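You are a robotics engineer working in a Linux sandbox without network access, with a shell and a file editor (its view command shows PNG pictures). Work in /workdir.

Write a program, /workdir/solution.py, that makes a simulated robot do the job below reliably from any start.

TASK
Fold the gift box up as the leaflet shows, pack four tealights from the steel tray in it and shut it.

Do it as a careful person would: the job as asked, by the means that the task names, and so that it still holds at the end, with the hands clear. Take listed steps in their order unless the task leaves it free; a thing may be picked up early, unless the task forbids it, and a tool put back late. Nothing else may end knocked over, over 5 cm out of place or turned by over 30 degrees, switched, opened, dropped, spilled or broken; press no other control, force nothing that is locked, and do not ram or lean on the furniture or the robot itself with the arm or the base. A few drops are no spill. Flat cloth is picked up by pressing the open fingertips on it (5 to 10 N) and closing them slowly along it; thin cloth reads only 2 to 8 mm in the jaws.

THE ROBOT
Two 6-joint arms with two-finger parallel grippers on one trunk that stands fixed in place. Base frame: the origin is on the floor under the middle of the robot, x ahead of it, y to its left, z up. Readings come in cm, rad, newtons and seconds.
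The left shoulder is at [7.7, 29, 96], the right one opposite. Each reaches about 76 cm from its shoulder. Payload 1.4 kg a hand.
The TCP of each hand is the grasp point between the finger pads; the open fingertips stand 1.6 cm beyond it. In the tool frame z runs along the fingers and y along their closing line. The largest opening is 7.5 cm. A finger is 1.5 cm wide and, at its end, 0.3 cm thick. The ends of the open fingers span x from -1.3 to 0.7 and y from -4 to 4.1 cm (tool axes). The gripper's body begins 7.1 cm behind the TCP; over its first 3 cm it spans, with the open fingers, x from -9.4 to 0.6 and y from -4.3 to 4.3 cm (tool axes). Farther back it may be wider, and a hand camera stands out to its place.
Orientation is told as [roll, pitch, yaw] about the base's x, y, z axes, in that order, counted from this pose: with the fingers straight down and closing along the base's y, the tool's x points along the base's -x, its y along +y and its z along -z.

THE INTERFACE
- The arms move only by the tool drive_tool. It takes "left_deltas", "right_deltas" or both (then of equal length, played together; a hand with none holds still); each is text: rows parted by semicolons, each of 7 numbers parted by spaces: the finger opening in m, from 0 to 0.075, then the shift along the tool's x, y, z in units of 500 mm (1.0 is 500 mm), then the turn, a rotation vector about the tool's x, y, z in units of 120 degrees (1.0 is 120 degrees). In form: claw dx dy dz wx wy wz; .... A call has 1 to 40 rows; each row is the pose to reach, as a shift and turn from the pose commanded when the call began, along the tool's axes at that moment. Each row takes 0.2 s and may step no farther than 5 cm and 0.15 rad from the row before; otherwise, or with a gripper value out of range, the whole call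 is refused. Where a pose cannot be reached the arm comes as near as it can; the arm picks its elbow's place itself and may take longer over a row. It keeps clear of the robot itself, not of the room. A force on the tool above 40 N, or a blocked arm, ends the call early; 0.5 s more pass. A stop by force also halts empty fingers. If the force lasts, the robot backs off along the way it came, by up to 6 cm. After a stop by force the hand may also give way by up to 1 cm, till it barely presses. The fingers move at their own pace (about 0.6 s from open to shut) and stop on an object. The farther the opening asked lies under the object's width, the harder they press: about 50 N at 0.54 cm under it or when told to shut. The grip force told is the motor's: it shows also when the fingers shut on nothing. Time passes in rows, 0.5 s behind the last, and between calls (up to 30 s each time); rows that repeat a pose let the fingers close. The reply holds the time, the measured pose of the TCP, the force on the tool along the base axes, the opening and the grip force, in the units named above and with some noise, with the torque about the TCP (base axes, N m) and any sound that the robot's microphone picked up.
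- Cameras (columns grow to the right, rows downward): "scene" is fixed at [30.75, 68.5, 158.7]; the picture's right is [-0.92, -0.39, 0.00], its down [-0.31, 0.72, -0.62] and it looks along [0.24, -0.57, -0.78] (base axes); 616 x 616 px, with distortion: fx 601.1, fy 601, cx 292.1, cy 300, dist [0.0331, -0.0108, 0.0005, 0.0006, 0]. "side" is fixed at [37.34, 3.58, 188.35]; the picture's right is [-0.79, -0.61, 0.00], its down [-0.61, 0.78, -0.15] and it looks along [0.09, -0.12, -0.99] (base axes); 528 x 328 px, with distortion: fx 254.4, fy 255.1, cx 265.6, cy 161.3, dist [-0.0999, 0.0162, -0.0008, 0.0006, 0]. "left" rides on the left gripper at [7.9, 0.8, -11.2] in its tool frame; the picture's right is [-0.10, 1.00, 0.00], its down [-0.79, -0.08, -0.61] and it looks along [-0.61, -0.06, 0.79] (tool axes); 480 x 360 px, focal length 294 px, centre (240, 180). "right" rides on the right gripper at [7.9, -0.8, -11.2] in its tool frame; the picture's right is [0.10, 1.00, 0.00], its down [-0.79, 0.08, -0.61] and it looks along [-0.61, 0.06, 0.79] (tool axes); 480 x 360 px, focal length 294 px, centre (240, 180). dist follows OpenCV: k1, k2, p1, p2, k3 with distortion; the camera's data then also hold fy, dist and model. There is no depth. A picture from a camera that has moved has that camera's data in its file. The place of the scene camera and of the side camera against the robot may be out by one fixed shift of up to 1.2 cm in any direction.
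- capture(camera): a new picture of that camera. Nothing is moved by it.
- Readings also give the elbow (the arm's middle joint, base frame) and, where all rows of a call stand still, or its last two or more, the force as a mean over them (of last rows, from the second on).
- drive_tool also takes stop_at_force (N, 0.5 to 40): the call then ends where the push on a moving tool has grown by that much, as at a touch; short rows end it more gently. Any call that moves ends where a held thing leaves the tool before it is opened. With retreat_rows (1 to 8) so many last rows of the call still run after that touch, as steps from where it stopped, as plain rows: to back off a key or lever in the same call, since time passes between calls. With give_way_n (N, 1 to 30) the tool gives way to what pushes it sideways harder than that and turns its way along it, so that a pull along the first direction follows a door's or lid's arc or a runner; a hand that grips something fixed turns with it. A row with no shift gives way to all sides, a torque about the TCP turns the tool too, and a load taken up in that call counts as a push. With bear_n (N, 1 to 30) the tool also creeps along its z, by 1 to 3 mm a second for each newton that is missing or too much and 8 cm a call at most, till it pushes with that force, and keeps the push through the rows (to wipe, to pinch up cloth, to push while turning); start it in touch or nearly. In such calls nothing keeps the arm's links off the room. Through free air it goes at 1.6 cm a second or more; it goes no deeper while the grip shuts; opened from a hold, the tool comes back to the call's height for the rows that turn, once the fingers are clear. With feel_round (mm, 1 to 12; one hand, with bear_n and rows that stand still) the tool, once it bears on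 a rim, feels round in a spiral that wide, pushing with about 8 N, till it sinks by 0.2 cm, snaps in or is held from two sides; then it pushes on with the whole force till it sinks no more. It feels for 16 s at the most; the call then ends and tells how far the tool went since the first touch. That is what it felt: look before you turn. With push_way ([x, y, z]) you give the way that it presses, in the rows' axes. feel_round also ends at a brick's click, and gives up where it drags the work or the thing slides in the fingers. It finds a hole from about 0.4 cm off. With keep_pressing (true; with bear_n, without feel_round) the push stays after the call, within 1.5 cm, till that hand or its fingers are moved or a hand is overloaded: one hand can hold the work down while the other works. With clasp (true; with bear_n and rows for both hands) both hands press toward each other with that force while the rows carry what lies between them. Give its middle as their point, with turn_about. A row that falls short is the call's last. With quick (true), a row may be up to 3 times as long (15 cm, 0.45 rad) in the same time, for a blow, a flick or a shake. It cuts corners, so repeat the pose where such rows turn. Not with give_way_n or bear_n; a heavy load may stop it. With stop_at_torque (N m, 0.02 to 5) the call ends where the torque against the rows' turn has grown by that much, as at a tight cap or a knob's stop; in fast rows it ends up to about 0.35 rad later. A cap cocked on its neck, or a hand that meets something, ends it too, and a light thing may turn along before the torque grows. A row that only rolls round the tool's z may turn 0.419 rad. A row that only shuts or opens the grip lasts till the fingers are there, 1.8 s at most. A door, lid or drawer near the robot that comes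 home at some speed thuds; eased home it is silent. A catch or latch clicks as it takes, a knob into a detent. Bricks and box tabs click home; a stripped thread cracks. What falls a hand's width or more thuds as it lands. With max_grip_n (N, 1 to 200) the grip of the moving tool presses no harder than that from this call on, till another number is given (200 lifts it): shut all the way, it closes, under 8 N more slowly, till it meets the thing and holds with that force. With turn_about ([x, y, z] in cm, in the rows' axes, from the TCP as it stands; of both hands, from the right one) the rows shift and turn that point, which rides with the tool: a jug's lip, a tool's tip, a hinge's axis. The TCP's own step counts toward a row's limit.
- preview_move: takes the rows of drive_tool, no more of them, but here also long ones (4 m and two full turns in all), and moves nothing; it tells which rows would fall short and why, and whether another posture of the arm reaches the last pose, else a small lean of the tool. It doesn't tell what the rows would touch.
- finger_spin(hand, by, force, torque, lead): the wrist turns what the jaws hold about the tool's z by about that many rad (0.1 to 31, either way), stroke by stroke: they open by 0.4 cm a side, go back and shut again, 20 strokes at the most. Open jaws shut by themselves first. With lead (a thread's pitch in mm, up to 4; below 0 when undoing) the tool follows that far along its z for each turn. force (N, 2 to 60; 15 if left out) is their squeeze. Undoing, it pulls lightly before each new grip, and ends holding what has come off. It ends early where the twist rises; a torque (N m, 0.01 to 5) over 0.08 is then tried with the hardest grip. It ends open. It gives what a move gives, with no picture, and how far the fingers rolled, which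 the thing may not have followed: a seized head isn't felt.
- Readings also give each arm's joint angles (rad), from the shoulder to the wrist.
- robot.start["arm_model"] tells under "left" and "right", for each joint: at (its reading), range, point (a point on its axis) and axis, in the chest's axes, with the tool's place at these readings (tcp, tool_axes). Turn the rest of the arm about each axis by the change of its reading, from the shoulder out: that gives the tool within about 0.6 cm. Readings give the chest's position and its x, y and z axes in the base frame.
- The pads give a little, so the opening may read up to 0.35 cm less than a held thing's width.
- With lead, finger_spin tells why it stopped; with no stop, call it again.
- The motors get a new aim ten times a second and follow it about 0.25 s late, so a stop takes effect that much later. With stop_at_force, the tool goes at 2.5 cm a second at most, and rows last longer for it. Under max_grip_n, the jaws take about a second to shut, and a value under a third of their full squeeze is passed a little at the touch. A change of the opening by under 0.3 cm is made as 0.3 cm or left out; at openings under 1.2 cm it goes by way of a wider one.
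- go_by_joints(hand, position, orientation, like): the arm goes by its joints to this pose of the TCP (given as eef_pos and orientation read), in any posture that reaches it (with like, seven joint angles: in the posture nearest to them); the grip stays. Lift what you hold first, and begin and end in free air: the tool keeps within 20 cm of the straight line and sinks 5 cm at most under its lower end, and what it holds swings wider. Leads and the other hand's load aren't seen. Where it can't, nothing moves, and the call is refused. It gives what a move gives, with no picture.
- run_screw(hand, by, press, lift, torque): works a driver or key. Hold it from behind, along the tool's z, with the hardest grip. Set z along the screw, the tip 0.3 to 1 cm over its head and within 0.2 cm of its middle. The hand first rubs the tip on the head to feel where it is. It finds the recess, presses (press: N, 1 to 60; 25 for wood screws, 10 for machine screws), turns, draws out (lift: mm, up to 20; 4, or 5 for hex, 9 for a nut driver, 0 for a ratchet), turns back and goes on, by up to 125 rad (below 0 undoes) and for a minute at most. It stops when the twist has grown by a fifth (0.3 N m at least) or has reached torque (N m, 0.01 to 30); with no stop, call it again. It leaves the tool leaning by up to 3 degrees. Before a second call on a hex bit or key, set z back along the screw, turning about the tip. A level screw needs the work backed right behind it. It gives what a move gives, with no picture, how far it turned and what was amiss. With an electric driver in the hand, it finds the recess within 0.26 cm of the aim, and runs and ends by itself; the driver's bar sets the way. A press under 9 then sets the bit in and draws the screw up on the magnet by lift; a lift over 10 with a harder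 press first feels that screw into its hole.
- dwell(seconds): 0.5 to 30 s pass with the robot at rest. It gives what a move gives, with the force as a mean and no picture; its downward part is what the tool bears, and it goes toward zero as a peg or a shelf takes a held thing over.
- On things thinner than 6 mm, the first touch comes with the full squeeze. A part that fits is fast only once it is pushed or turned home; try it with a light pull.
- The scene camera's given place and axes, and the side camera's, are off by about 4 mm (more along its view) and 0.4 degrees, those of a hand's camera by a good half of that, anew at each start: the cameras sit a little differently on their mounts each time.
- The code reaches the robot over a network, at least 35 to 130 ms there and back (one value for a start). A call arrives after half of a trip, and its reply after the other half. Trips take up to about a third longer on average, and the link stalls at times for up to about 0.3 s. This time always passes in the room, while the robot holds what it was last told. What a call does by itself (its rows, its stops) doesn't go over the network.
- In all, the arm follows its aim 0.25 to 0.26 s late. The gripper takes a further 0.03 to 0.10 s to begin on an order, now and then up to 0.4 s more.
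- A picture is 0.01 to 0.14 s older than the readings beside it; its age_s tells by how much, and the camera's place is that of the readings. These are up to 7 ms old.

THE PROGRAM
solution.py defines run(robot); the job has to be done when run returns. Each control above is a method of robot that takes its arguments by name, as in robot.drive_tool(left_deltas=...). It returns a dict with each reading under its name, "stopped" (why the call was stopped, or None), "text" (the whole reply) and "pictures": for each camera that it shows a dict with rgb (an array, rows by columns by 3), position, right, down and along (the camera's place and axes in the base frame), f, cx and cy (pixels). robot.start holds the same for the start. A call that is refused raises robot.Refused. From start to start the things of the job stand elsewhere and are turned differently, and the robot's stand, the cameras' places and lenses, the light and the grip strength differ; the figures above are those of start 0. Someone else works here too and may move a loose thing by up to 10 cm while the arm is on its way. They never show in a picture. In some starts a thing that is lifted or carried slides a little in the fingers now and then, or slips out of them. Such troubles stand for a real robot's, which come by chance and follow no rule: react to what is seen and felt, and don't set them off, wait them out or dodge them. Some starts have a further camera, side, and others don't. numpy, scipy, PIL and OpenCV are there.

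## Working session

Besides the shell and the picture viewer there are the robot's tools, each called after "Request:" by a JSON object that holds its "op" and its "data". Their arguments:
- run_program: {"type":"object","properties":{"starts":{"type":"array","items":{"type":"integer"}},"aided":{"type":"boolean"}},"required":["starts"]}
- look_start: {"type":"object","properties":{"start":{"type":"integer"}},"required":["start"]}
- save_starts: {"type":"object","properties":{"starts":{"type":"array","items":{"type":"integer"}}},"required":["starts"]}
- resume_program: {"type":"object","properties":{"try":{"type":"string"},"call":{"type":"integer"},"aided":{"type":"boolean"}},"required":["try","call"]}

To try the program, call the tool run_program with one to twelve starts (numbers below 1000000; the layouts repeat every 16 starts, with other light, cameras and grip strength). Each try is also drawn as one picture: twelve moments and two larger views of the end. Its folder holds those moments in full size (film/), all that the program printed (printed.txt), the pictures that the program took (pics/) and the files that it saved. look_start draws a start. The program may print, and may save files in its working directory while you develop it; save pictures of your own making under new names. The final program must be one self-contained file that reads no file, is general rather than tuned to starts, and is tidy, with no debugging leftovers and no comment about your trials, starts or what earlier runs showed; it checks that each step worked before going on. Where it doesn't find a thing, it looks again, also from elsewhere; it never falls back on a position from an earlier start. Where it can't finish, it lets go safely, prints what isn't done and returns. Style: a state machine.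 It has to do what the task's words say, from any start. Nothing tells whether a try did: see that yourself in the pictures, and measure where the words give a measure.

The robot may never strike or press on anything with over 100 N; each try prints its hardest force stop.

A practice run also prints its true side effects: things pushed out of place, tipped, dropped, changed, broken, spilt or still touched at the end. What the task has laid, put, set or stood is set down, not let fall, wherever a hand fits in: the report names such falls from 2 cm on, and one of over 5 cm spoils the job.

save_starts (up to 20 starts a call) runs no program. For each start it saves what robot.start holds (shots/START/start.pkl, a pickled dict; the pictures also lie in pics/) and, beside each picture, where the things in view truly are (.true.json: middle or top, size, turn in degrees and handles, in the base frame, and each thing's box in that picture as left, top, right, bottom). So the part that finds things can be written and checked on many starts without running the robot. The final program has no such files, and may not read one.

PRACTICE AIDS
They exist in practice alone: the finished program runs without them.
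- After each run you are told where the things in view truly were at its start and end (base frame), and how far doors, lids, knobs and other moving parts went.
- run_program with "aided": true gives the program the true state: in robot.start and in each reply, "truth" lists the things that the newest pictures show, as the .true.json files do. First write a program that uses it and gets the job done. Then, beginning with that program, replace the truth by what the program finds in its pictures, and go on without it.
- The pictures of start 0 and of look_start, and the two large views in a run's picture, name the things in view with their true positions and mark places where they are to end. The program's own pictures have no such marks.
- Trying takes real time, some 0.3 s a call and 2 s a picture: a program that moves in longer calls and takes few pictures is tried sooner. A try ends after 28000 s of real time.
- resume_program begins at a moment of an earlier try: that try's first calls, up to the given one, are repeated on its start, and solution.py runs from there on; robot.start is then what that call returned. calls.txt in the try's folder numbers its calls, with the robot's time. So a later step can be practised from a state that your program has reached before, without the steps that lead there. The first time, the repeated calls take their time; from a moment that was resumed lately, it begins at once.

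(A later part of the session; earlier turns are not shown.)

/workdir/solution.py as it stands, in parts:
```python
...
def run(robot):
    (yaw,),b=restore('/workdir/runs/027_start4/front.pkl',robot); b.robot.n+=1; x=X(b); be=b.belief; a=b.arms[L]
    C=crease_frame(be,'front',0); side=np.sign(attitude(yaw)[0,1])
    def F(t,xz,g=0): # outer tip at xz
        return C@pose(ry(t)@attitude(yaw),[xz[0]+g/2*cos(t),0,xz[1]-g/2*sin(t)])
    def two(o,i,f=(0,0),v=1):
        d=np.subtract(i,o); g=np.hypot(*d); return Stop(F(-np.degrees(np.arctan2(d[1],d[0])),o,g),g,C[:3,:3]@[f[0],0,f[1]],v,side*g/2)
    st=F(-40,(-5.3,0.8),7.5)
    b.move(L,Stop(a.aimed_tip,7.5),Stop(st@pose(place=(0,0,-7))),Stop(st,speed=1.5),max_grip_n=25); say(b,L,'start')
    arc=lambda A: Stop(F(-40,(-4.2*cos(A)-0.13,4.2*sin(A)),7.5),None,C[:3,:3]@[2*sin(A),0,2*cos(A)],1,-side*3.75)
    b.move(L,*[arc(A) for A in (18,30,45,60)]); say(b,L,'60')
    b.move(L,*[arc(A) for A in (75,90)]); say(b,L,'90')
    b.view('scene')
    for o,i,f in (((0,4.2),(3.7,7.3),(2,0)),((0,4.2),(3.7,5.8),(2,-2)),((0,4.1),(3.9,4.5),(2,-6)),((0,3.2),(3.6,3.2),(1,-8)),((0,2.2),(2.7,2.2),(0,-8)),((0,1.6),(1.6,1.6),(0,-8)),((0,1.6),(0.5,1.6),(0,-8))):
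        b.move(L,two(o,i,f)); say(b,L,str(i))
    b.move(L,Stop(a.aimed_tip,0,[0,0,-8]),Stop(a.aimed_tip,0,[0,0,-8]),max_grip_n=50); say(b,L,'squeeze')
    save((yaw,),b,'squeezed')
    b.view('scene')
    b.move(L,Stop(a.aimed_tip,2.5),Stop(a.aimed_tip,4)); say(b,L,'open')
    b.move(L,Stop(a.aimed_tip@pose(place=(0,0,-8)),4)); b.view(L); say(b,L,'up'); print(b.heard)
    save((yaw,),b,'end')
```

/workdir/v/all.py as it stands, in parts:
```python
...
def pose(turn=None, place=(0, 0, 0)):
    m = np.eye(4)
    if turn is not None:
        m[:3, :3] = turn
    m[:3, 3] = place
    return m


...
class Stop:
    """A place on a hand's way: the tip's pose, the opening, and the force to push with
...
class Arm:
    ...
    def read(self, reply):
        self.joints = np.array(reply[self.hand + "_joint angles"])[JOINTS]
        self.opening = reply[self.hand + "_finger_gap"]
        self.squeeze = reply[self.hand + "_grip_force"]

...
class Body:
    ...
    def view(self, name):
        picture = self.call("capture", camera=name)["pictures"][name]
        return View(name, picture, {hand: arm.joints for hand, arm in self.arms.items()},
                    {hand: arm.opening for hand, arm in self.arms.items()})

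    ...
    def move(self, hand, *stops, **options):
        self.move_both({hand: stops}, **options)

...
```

Request:
{"op": "resume_program", "data": {"try": "027_start4", "call": 299, "aided": true}}

```text
start 4: the program ran to its end; ended at 560 s after 16 calls; force stops 0; side effects: gift is still touched; gift front is still touched; gift roll is still touched; gift inner is still touched; picture: runs/028_start4/film.png
truly, at the start (base frame, cm): gift box middle [36.0, 14.0, 74.1], turned -172.0 degrees; tealight middle [29.7, -34.6, 75.4], turned 81.0 degrees; gift box inside top [36.0, 13.8, 74.3], turned -172.0 degrees; tealight middle [41.8, -36.0, 75.4], turned 61.0 degrees; tealight middle [35.9, -29.2, 75.4], turned 101.0 degrees; tealight middle [35.6, -41.4, 75.4], turned 41.0 degrees; steel tray middle [35.7, -35.3, 74.6], turned -139.0 degrees; gift box right lid wing middle [29.5, -9.1, 74.1], turned to 0.0 degrees (shut 90.0, open 0.0); gift box right back ear middle [27.1, 1.6, 74.1], turned to 0.0 degrees (shut 90.0, open 0.0); gift box lid middle [39.0, -7.5, 74.1], turned to 0.0 degrees (shut 90.0, open 0.0); gift box back wall middle [37.5, 3.0, 74.1], turned to -0.0 degrees (shut 90.0, open 0.0); gift box right side middle [25.5, 12.5, 74.1], turned to 0.0 degrees (shut 90.0, open 0.0); gift box lid flap middle [40.4, -17.5, 74.1], turned to 0.0 degrees (shut 90.0, open 0.0); gift box left lid wing middle [48.5, -6.5, 74.1], turned to 0.0 degrees (shut 90.0, open 0.0); gift box left back ear middle [47.9, 4.5, 74.1], turned to 0.0 degrees (shut 90.0, open 0.0); gift box right front ear middle [24.0, 23.6, 74.1], turned to -0.0 degrees (shut 90.0, open 0.0)
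truly, at the end (base frame, cm): gift box middle [41.5, 11.5, 75.1], turned -176.0 degrees; tealight middle [29.7, -34.6, 75.4], turned 81.0 degrees; gift box inside top [41.5, 11.3, 75.2], turned -176.0 degrees; tealight middle [41.8, -36.0, 75.4], turned 61.0 degrees; tealight middle [35.9, -29.2, 75.4], turned 101.0 degrees; tealight middle [35.6, -41.4, 75.4], turned 41.0 degrees; gift box inner wall middle [41.1, 17.6, 81.1], turned to 97.9 degrees (shut 90.0, open 0.0); gift box wall top middle [40.9, 20.0, 80.9], turned to -7.0 degrees (shut 90.0, open 0.0); gift box front wall middle [40.9, 20.0, 78.2], turned to 87.2 degrees (shut 90.0, open 0.0); gift box right front ear middle [34.8, 17.9, 78.6], turned to 114.7 degrees (shut 90.0, open 0.0); gift box right side middle [32.7, 10.7, 77.4], turned to 75.2 degrees (shut 90.0, open 0.0); gift box left front ear middle [47.6, 18.3, 78.6], turned to 123.5 degrees (shut 90.0, open 0.0); gift box back wall middle [42.2, 0.5, 74.2], turned to 2.8 degrees (shut 90.0, open 0.0); gift box right back ear middle [33.5, -0.2, 76.4], turned to 0.2 degrees (shut 90.0, open 0.0); gift box left side middle [50.3, 11.9, 77.4], turned to 72.6 degrees (shut 90.0, open 0.0); gift box left back ear middle [51.0, 0.9, 76.4], turned to 0.1 degrees (shut 90.0, open 0.0)
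truly, parts that move: gift box right lid wing turns from 90 (shut) to 0 (open) degrees: 0 at the start, 0 to 0 on the way, 0 at the end; gift box right back ear turns from 90 (shut) to 0 (open) degrees: 0 at the start, 0 to 0.2 on the way, 0.2 at the end; gift box lid turns from 90 (shut) to 0 (open) degrees: 0 at the start, 0 to 0 on the way, 0 at the end; gift box back wall turns from 90 (shut) to 0 (open) degrees: -0 at the start, -0.1 to 2.8 on the way, 2.8 at the end; gift box right side turns from 90 (shut) to 0 (open) degrees: 0 at the start, 0 to 77.1 on the way, 75.2 at the end; gift box lid flap turns from 90 (shut) to 0 (open) degrees: 0 at the start, 0 to 0 on the way, 0 at the end; gift box left lid wing turns from 90 (shut) to 0 (open) degrees: 0 at the start, 0 to 0 on the way, 0 at the end; gift box left back ear turns from 90 (shut) to 0 (open) degrees: 0 at the start, 0 to 0.1 on the way, 0.1 at the end
```

```bash
cd /workdir; D=$(ls -d runs/*|tail -1); echo $D; cat $D/log.txt | sed 's/| \[.*//'; ls $D/pics | tail -6
```

```text
runs/028_start4
[300] start        l tip [  0.34 -11.28   3.05] err [ 0.34 -0.2  -0.16] rot [-0. -1. -0.] gap 7.51 grip 0.0 | front=31.3 inner=65.9 fe-=96.4 s-=63.2 fe+=93.5 s+=67.5 rim=4.0 
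[301] 60           l tip [ 0.04 -8.2   5.79] err [ 0.03 -0.19 -0.25] rot [ 0. -0.  0.] gap 7.51 grip 0.1 | front=55.7 inner=65.9 fe-=96.4 s-=63.2 fe+=93.5 s+=67.5 rim=4.0 
[302] 90           l tip [ 0.1  -6.4   6.45] err [ 0.1  -0.49 -0.16] rot [-0. -0.  0.] gap 7.51 grip 0.1 | front=81.7 inner=65.9 fe-=96.4 s-=63.2 fe+=93.5 s+=67.5 rim=4.0 
[304] (3.7, 7.3)   l tip [ 0.11 -7.    5.64] err [ 0.11 -0.2  -0.11] rot [-1.  0. -0.] gap 5.95 grip 0.2 | front=83.0 inner=64.9 fe-=96.7 s-=63.2 fe+=94.2 s+=67.5 rim=2.7 
[305] (3.7, 5.8)   l tip [ 0.04 -6.69  4.99] err [ 0.04  0.11 -0.01] rot [ 1. -0. -0.] gap 4.96 grip 22.7 | front=85.7 inner=88.4 fe-=114.0 s-=66.1 fe+=108.6 s+=69.6 rim=-3.9 
[306] (3.9, 4.5)   l tip [ 0.1  -5.88  4.64] err [0.1  0.82 0.34] rot [ 2. -0. -0.] gap 4.83 grip 20.0 | front=96.6 inner=87.3 fe-=134.0 s-=74.1 fe+=127.1 s+=76.2 rim=-2.2 
[307] (3.6, 3.2)   l tip [ 0.06 -5.99  4.44] err [0.06 0.86 1.24] rot [ 2. -0.  0.] gap 4.73 grip 21.9 | front=95.9 inner=90.2 fe-=133.9 s-=74.9 fe+=126.0 s+=76.9 rim=-3.9 
[308] (2.7, 2.2)   l tip [-0.02 -6.29  4.35] err [-0.02  1.01  2.15] rot [ 2. -0.  0.] gap 4.73 grip 20.9 | front=95.8 inner=91.1 fe-=134.0 s-=75.0 fe+=125.9 s+=77.0 rim=-4.7 
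[309] (1.6, 1.6)   l tip [ 0.15 -6.37  4.21] err [0.15 1.48 2.61] rot [ 2. -0.  0.] gap 4.73 grip 22.0 | front=95.8 inner=91.8 fe-=134.0 s-=75.2 fe+=125.9 s+=77.1 rim=-5.1 
[310] (0.5, 1.6)   l tip [-0.12 -6.55  4.44] err [-0.12  1.85  2.84] rot [4. 1. 0.] gap 4.69 grip 20.6 | front=92.9 inner=93.4 fe-=130.5 s-=74.2 fe+=122.2 s+=76.3 rim=-5.1 
[311] squeeze      l tip [-0.13 -6.55  4.41] err [-0.13  1.85  2.81] rot [4. 1. 0.] gap 4.66 grip 44.0 | front=93.0 inner=97.0 fe-=130.4 s-=74.4 fe+=121.9 s+=76.5 rim=-8.9 
CHECKPOINT squeezed call 311
[313] open         l tip [-0.1  -6.52  4.44] err [-0.11  1.88  2.84] rot [4. 1. 0.] gap 4.62 grip 43.7 | front=92.6 inner=97.6 fe-=130.2 s-=74.5 fe+=121.6 s+=76.6 rim=-9.1 
[315] up           l tip [-0.52 -7.35  6.25] err [-0.52  1.05 -3.35] rot [ 2.  0. -0.] gap 4.62 grip 42.9 | back=2.8 front=87.2 inner=97.9 fe-=123.5 s-=72.6 fe+=114.7 s+=75.2 rim=-7.0 

CHECKPOINT end call 315
352_scene.json
352_scene.png
361_scene.json
361_scene.png
364_left.json
364_left.png
```

```bash
cd /workdir; python3 - <<'EOF'
s=open('solution.py').read()
a=s.index("    b.move(L,*[arc(A) for A in (18"); b=s.index("    b.move(L,Stop(a.aimed_tip,0,[0,0,-8])")
s=s[:a]+"""    b.move(L,*[arc(A) for A in (18,30,45,60,75,90)],Stop(F(-52,(0.1,4.6),7.5),None,C[:3,:3]@[3,0,0],1,-side*3.75)); say(b,L,'90')
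    for o,i,f in (((0.1,4.6),(2.6,7.9),(3,0)),((0,4.4),(3.4,6.0),(3,-2)),((0,4.1),(3.6,4.5),(2,-6)),((0,3.2),(3.5,3.2),(1,-10)),((0,2.2),(2.7,2.2),(0,-12)),((0,1.6),(1.6,1.6),(0,-12)),((0,1.6),(0.5,1.6),(0,-12))):
        b.move(L,two(o,i,f)); say(b,L,str(i))
        if i[1]==3.2: b.view('scene')
"""+s[b:]
s=s.replace("b.move(L,Stop(a.aimed_tip,2.5),Stop(a.aimed_tip,4))","b.move(L,Stop(a.aimed_tip,2.5),Stop(a.aimed_tip,6))").replace("pose(place=(0,0,-8)),4)","pose(place=(0,0,-8)),6)")
open('solution.py','w').write(s)
EOF
```

```text
(no output)
```

Request:
{"op": "resume_program", "data": {"try": "027_start4", "call": 299, "aided": true}}

```text
start 4: the program ran to its end; ended at 562 s after 15 calls; force stops 0; side effects: gift is still touched; picture: runs/029_start4/film.png
truly, at the start (base frame, cm): gift box middle [36.0, 14.0, 74.1], turned -172.0 degrees; tealight middle [29.7, -34.6, 75.4], turned 81.0 degrees; gift box inside top [36.0, 13.8, 74.3], turned -172.0 degrees; tealight middle [41.8, -36.0, 75.4], turned 61.0 degrees; tealight middle [35.9, -29.2, 75.4], turned 101.0 degrees; tealight middle [35.6, -41.4, 75.4], turned 41.0 degrees; steel tray middle [35.7, -35.3, 74.6], turned -139.0 degrees; gift box right lid wing middle [29.5, -9.1, 74.1], turned to 0.0 degrees (shut 90.0, open 0.0); gift box right back ear middle [27.1, 1.6, 74.1], turned to 0.0 degrees (shut 90.0, open 0.0); gift box lid middle [39.0, -7.5, 74.1], turned to 0.0 degrees (shut 90.0, open 0.0); gift box back wall middle [37.5, 3.0, 74.1], turned to -0.0 degrees (shut 90.0, open 0.0); gift box right side middle [25.5, 12.5, 74.1], turned to 0.0 degrees (shut 90.0, open 0.0); gift box lid flap middle [40.4, -17.5, 74.1], turned to 0.0 degrees (shut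 90.0, open 0.0); gift box left lid wing middle [48.5, -6.5, 74.1], turned to 0.0 degrees (shut 90.0, open 0.0); gift box left back ear middle [47.9, 4.5, 74.1], turned to 0.0 degrees (shut 90.0, open 0.0); gift box right front ear middle [24.0, 23.6, 74.1], turned to -0.0 degrees (shut 90.0, open 0.0)
truly, at the end (base frame, cm): gift box middle [41.0, 10.7, 74.1], turned -176.0 degrees; tealight middle [29.7, -34.6, 75.4], turned 81.0 degrees; gift box inside top [41.0, 10.6, 74.3], turned -176.0 degrees; tealight middle [41.8, -36.0, 75.4], turned 61.0 degrees; tealight middle [35.9, -29.2, 75.4], turned 101.0 degrees; tealight middle [35.6, -41.4, 75.4], turned 41.0 degrees; gift box inner wall middle [40.2, 22.0, 80.1], turned to 72.1 degrees (shut 90.0, open 0.0); gift box right side middle [32.1, 10.1, 76.4], turned to 71.1 degrees (shut 90.0, open 0.0); gift box wall top middle [40.1, 23.0, 77.8], turned to 4.1 degrees (shut 90.0, open 0.0); gift box back wall middle [41.8, -0.3, 74.1], turned to 0.0 degrees (shut 90.0, open 0.0); gift box front wall middle [40.2, 21.1, 75.8], turned to 44.6 degrees (shut 90.0, open 0.0); gift box right front ear middle [34.2, 18.4, 77.4], turned to 94.0 degrees (shut 90.0, open 0.0); gift box left front ear middle [46.7, 20.1, 77.4], turned to 78.1 degrees (shut 90.0, open 0.0); gift box right back ear middle [32.9, -0.9, 76.4], turned to 0.1 degrees (shut 90.0, open 0.0); gift box left side middle [50.0, 11.4, 76.4], turned to 68.5 degrees (shut 90.0, open 0.0); gift box left back ear middle [50.8, 0.4, 76.4], turned to -0.0 degrees (shut 90.0, open 0.0)
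truly, parts that move: gift box right lid wing turns from 90 (shut) to 0 (open) degrees: 0 at the start, 0 to 0 on the way, 0 at the end; gift box right back ear turns from 90 (shut) to 0 (open) degrees: 0 at the start, 0 to 0.1 on the way, 0.1 at the end; gift box lid turns from 90 (shut) to 0 (open) degrees: 0 at the start, 0 to 0 on the way, 0 at the end; gift box back wall turns from 90 (shut) to 0 (open) degrees: -0 at the start, -0 to -0 on the way, 0 at the end; gift box right side turns from 90 (shut) to 0 (open) degrees: 0 at the start, 0 to 71.6 on the way, 71.1 at the end; gift box lid flap turns from 90 (shut) to 0 (open) degrees: 0 at the start, 0 to 0 on the way, 0 at the end; gift box left lid wing turns from 90 (shut) to 0 (open) degrees: 0 at the start, 0 to 0 on the way, 0 at the end; gift box left back ear turns from 90 (shut) to 0 (open) degrees: 0 at the start, 0 to 0 on the way, -0 at the end
```

```bash
cd /workdir; D=$(ls -d runs/*|tail -1); echo $D; cat $D/log.txt | sed 's/| \[.*//'; ls $D/pics | tail -6
```

```text
runs/029_start4
[300] start        l tip [  0.4  -11.26   3.05] err [ 0.4  -0.18 -0.16] rot [-0. -1.  0.] gap 7.51 grip 0.0 | front=31.3 inner=65.9 fe-=96.4 s-=63.2 fe+=93.5 s+=67.5 rim=4.0 
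[301] 90           l tip [ 0.24 -6.65  6.9 ] err [ 0.24 -0.41 -0.65] rot [-2. -0. -0.] gap 7.51 grip 0.6 | front=85.0 inner=65.8 fe-=98.7 s-=63.2 fe+=95.2 s+=67.5 rim=3.2 
[302] (2.6, 7.9)   l tip [ 0.24 -7.24  6.06] err [ 0.24  0.06 -0.19] rot [-0. -0. -0.] gap 5.58 grip 1.0 | front=88.2 inner=62.1 fe-=100.7 s-=63.4 fe+=97.4 s+=67.8 rim=1.8 
[303] (3.4, 6.0)   l tip [ 0.15 -6.43  5.33] err [0.15 0.52 0.13] rot [ 2. -0.  0.] gap 3.71 grip 0.1 | front=99.1 inner=63.6 fe-=120.8 s-=67.8 fe+=121.4 s+=68.2 rim=3.7 
[304] (3.6, 4.5)   l tip [ 0.16 -6.45  5.64] err [0.16 0.4  1.34] rot [ 2. -0.  0.] gap 3.67 grip 0.1 | front=100.2 inner=62.2 fe-=123.9 s-=69.0 fe+=123.7 s+=69.1 rim=6.3 
[305] (3.5, 3.2)   l tip [ 0.1  -6.33  5.7 ] err [0.1  0.57 2.5 ] rot [ 3. -1.  0.] gap 3.37 grip 0.0 | front=100.4 inner=62.3 fe-=125.6 s-=69.7 fe+=125.4 s+=69.8 rim=8.0 
[307] (2.7, 2.2)   l tip [ 0.24 -6.27  5.36] err [0.24 1.03 3.16] rot [ 3. -1.  1.] gap 2.69 grip 0.7 | front=100.3 inner=62.9 fe-=127.4 s-=70.6 fe+=127.4 s+=70.8 rim=9.7 
[308] (1.6, 1.6)   l tip [ 0.38 -5.97  4.91] err [0.38 1.88 3.31] rot [ 5. -1.  0.] gap 1.70 grip 3.4 | front=99.9 inner=64.0 fe-=128.6 s-=71.4 fe+=128.6 s+=71.5 rim=10.7 
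[309] (0.5, 1.6)   l tip [ 0.15 -6.3   5.3 ] err [0.14 2.1  3.7 ] rot [5. 0. 0.] gap 1.02 grip 0.1 | front=99.2 inner=65.9 fe-=128.4 s-=71.5 fe+=129.0 s+=71.6 rim=10.0 
[310] squeeze      l tip [ 0.01 -6.74  5.31] err [0.   1.66 3.71] rot [5. 0. 0.] gap 0.00 grip 28.0 | front=99.6 inner=66.6 fe-=129.8 s-=72.1 fe+=131.3 s+=71.2 rim=9.8 
CHECKPOINT squeezed call 310
[312] open         l tip [ 0.16 -9.43  3.29] err [ 0.16 -1.03  1.69] rot [-2. -0.  0.] gap 5.98 grip 2.1 | front=29.4 inner=105.3 fe-=76.4 s-=70.7 fe+=94.1 s+=71.1 rim=7.4 
[314] up           l tip [-0.35 -8.94  9.31] err [-0.35 -0.54 -0.29] rot [-1.  1.  0.] gap 5.98 grip 0.0 | front=44.6 inner=72.1 fe-=78.1 s-=68.5 fe+=94.0 s+=71.1 rim=4.1 

CHECKPOINT end call 314
356_scene.json
356_scene.png
361_scene.json
361_scene.png
364_left.json
364_left.png
```

```bash
cd /workdir; ls -la; wc -l src/*.py *.py; cat src/a_geometry.py src/b_box.py
```

```text
total 108
drwxr-xr-x  9 agent agent 4096 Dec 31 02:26 .
drwxr-xr-x 22 root  root  4096 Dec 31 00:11 ..
drwxr-xr-x  2 agent agent 4096 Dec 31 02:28 __pycache__
-rw-r--r--  1 agent agent 1255 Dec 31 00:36 an1.py
-rw-r--r--  1 agent agent  925 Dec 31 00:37 an2.py
-rw-r--r--  1 agent agent 1641 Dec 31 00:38 an3.py
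-rw-r--r--  1 agent agent 1374 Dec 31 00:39 an4.py
-rw-r--r--  1 agent agent  995 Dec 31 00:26 cam.py
-rw-r--r--  1 agent agent 4394 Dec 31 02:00 dev.py
-rw-r--r--  1 agent agent 7605 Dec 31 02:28 ex.py
-rw-r--r--  1 agent agent 4954 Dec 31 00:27 lib.py
-rw-r--r--  1 agent agent  581 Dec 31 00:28 mont.py
-rw-r--r--  1 agent agent 1464 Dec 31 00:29 outline.py
drwxr-xr-x  2 agent agent 4096 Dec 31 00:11 pics
drwxr-xr-x 33 agent agent 4096 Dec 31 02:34 runs
drwxr-xr-x 18 agent agent 4096 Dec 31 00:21 shots
-rw-r--r--  1 agent agent 1579 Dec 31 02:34 solution.py
drwxr-xr-x  2 agent agent 4096 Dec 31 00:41 src
drwxr-xr-x  3 agent agent 4096 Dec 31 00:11 start0
-rw-r--r--  1 agent agent  713 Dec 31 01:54 t1.py
-rw-r--r--  1 agent agent  841 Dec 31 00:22 tab.py
drwxr-xr-x  2 agent agent 4096 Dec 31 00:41 v
-rw-r--r--  1 agent agent 7694 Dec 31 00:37 vis.py
  152 src/a_geometry.py
  100 src/b_box.py
  127 src/c_pictures.py
  186 src/d_belief.py
  188 src/e_arms.py
   24 an1.py
   18 an2.py
   24 an3.py
   22 an4.py
   21 cam.py
   70 dev.py
  120 ex.py
   88 lib.py
   10 mont.py
   29 outline.py
   22 solution.py
    9 t1.py
   15 tab.py
  135 vis.py
 1360 total
import cv2
import numpy as np
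from scipy import ndimage
from scipy.spatial.transform import Rotation

# ---------------------------------------------------------------- geometry
# Lengths are in cm, forces in N; angles are in degrees unless they are joint angles.

HANDS = ("left", "right")
FINGERS_DOWN = np.diag([-1.0, 1.0, -1.0])


class Failed(Exception):
    """A step that cannot be finished."""


def rotation(vector):
    return cv2.Rodrigues(np.asarray(vector, float))[0]


def rotation_vector(matrix):
    return Rotation.from_matrix(matrix).as_rotvec()


def rx(degrees):
    return rotation([np.radians(degrees), 0, 0])


def ry(degrees):
    return rotation([0, np.radians(degrees), 0])


def rz(degrees):
    return rotation([0, 0, np.radians(degrees)])


def sin(degrees):
    return np.sin(np.radians(degrees))


def cos(degrees):
    return np.cos(np.radians(degrees))


def wrap(degrees):
    return (degrees + 180) % 360 - 180


def pose(turn=None, place=(0, 0, 0)):
    m = np.eye(4)
    if turn is not None:
        m[:3, :3] = turn
    m[:3, 3] = place
    return m


def inverse(m):
    return pose(m[:3, :3].T, -m[:3, :3].T @ m[:3, 3])


def apply(m, points):
    return np.asarray(points, float) @ m[:3, :3].T + m[:3, 3]


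def turn_about(vector, point):
    r = rotation(vector)
    return pose(r, point - r @ point)


def between(a, b, share):
    turn = rotation(share * rotation_vector(a[:3, :3].T @ b[:3, :3]))
    return pose(a[:3, :3] @ turn, a[:3, 3] + share * (b[:3, 3] - a[:3, 3]))


def apart(a, b):
    """Distance and angle (rad) between two poses."""
    return (np.linalg.norm(b[:3, 3] - a[:3, 3]),
            np.linalg.norm(rotation_vector(a[:3, :3].T @ b[:3, :3])))


def twists_at(axes, point):
    """Unit shifts along three axes (columns) and unit turns about them, through a point."""
    return np.block([[axes.T, np.zeros((3, 3))], [np.cross(point, axes.T), axes.T]])


def attitude(yaw, pitch=0.0, roll=0.0):
    """Tool axes. The fingers' sloping backs face `yaw`, the camera sits opposite;
    a positive pitch leans the hand toward `yaw`, a positive roll toward `yaw` - 90."""
    return rz(yaw) @ ry(pitch) @ rx(roll) @ FINGERS_DOWN


# ---------------------------------------------------------------- arm kinematics

JOINTS = [0, 1, 3, 4, 5, 6]
TIP = pose(place=(0, 0, 1.6))  # the fingertips, seen from the TCP


class Chain:
    """Kinematics of one arm, up to the point between its fingertips."""

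    def __init__(self, model, chest):
        self.zero = np.array(model["at"])[JOINTS]
        self.limits = np.array(model["range"])[JOINTS]
        self.points = apply(chest, np.array(model["point"])[JOINTS])
        axes = np.array(model["axis"])[JOINTS] @ chest[:3, :3].T
        self.axes = axes / np.linalg.norm(axes, axis=1)[:, None]
        tool = Rotation.from_matrix(np.array(model["tool_axes"]).T).as_matrix()
        self.home = chest @ pose(tool, model["tcp"]) @ TIP

    def forward(self, q):
        """The tip's pose, and a point on each joint's axis with that axis."""
        m, points, axes = np.eye(4), np.empty((6, 3)), np.empty((6, 3))
        for i in range(6):
            points[i] = m[:3, :3] @ self.points[i] + m[:3, 3]
            axes[i] = m[:3, :3] @ self.axes[i]
            m = m @ turn_about(self.axes[i] * (q[i] - self.zero[i]), self.points[i])
        return m @ self.home, points, axes

    def tip(self, q):
        return self.forward(q)[0]

    def jacobian(self, q):
        m, points, axes = self.forward(q)
        return np.vstack([np.cross(axes, m[:3, 3] - points).T, axes.T])

    def guess(self, goal):
        offset = goal[:3, 3] - self.points[0]
        bearing = np.arctan2(offset[1], offset[0])
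        fin = np.arctan2(-goal[1, 0], -goal[0, 0])
        roll = np.radians(wrap(np.degrees(fin - bearing)))
        return np.array([bearing, 0.7, 1.5, 0.9, 1.57, np.clip(roll, -2, 2)]) * [
            np.sign(self.axes[0][2]), 1, 1, 1, 1, -np.sign(self.axes[0][2])]

    def solve(self, goal, q, low, high):
        """Joint angles for a tip pose; at a joint's limit the place counts before the attitude."""
        weight = np.array([1, 1, 1, 4, 4, 4.0])
        q = np.clip(q, low, high)
        for _ in range(40):
            m, points, axes = self.forward(q)
            turn = cv2.Rodrigues(goal[:3, :3] @ m[:3, :3].T)[0].ravel()
            error = np.r_[goal[:3, 3] - m[:3, 3], turn] * weight
            jac = np.vstack([np.cross(axes, m[:3, 3] - points).T, axes.T]) * weight[:, None]
            for _ in range(2):
                step = np.linalg.solve(jac.T @ jac + 0.05 * np.eye(6), jac.T @ error)
                held = ((q <= low) & (step < 0)) | ((q >= high) & (step > 0))
                if not held.any():
                    break
                jac[:, held] = 0
            if np.abs(step).max() < 2e-4:
                break
            q = np.clip(q + step * min(1, 0.3 / np.abs(step).max()), low, high)
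        return q


# ---------------------------------------------------------------- the box's cut
# Box frame: origin under the middle of the floor, y toward the lid, z up.
# Panels of the +x side end in "+", their mirror images in "-".

CARD = 0.26
HALF_WIDTH, HALF_LENGTH, WALL = 8.15, 8.65, 4.77
EAR_CREASE, LID_CREASE, FLAP_CREASE, WING_CREASE = 8.32, 13.42, 29.72, 7.65


class Panel:
    """A convex piece of card, hinged on its parent; the outline lies in the flat blank."""

    def __init__(self, parent, pivot, axis, outline):
        self.parent = parent
        self.pivot = np.array([*pivot, CARD / 2])
        self.axis = np.array([*axis, 0.0])
        self.outline = np.array(outline, float)
        sides = np.roll(self.outline, -1, 0) - self.outline
        outward = np.c_[sides[:, 1], -sides[:, 0], np.zeros(len(sides))]
        self.normals = np.vstack([outward, [0, 0, 1], [0, 0, -1]])
        self.levels = np.r_[(outward[:, :2] * self.outline).sum(1), CARD, 0]
        samples, tangents = [], []
        for corner, side in zip(self.outline, sides):
            length = np.linalg.norm(side)
            count = max(1, int(length / 0.55))
            samples += [[*(corner + side * (i + 0.5) / count), 0] for i in range(count)]
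            tangents += [[*(side / length), 0]] * count
        self.samples, self.tangents = np.array(samples), np.array(tangents)


def cut_blank():
    def mirror(outline):
        return [(-x, y) for x, y in outline][::-1]

    def whole(half):
        return half + mirror(half)

    panels = {
        "floor": Panel(None, (0, 0), (1, 0), whole([(8.15, -8.65), (8.15, 8.65)])),
        "front": Panel("floor", (0, -8.65), (-1, 0), whole([(8.2, -13.42), (8.2, -8.65)])),
        "rim": Panel("front", (0, -13.42), (-1, 0), whole([(7.9, -14.1), (8.1, -13.42)])),
        "inner": Panel("rim", (0, -14.1), (-1, 0), whole([(7.55, -18.78), (7.85, -14.1)])),
        "back": Panel("floor", (0, 8.65), (1, 0), whole([(8.15, 8.65), (8.15, 13.42)])),
        "lid": Panel("back", (0, 13.42), (1, 0), whole([(7.65, 13.42), (7.65, 29.72)])),
        "flap": Panel("lid", (0, 29.72), (1, 0), whole([(7.1, 29.72), (6.0, 33.55)])),
    }
    for s, tag in ((1, "+"), (-1, "-")):
        sided = list if s > 0 else mirror
        panels["side" + tag] = Panel("floor", (8.15 * s, 0), (0, -s), sided(
            [(8.15, -8.32), (12.9, -8.32), (12.9, 8.32), (8.15, 8.32)]))
        panels["front ear" + tag] = Panel("side" + tag, (0, -8.32), (-1, 0), sided(
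            [(8.4, -14.3), (11.65, -14.3), (12.7, -12.3), (12.7, -8.32), (8.4, -8.32)]))
        panels["back ear" + tag] = Panel("side" + tag, (0, 8.32), (1, 0), sided(
            [(8.45, 8.32), (12.72, 8.32), (12.72, 11.9), (11.66, 13.78), (8.45, 13.78)]))
        panels["wing" + tag] = Panel("lid", (7.65 * s, 0), (0, -s), sided(
            [(7.65, 13.9), (8.95, 14.5), (10.0, 15.6), (10.85, 16.8), (11.66, 18.3),
             (11.66, 27.4), (7.65, 28.8)]))
    return panels


PANELS = cut_blank()
NAMES = list(PANELS)
HINGES = NAMES[1:]


def hangs_on(name, hinge):
    while name is not None and name != hinge:
        name = PANELS[name].parent
    return name is not None


MOVES_WITH = np.array([[hangs_on(name, hinge) for hinge in HINGES] for name in NAMES], float)


def panel_poses(box, angles):
    poses = {}
    for name, panel in PANELS.items():
        if panel.parent is None:
            poses[name] = box
        else:
            fold = turn_about(panel.axis * np.radians(angles.get(name, 0.0)), panel.pivot)
            poses[name] = poses[panel.parent] @ fold
    return poses


def first_hits(poses, origin, directions):
    """For each ray the index of the first panel that it meets (or -1), and how far off."""
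    depth, index = np.full(len(directions), 1e9), np.full(len(directions), -1)
    for i, (name, panel) in enumerate(PANELS.items()):
        local = inverse(poses[name])
        rate = directions @ local[:3, :3].T @ panel.normals.T
        rate[np.abs(rate) < 1e-9] = 1e-9
        crossing = (panel.levels - panel.normals @ apply(local, origin)) / rate
        enters = np.where(rate < 0, crossing, 0).max(1)
        leaves = np.where(rate > 0, crossing, 1e9).min(1)
        nearer = (enters < leaves) & (enters < depth)
        depth[nearer], index[nearer] = enters[nearer], i
    return index, depth
```

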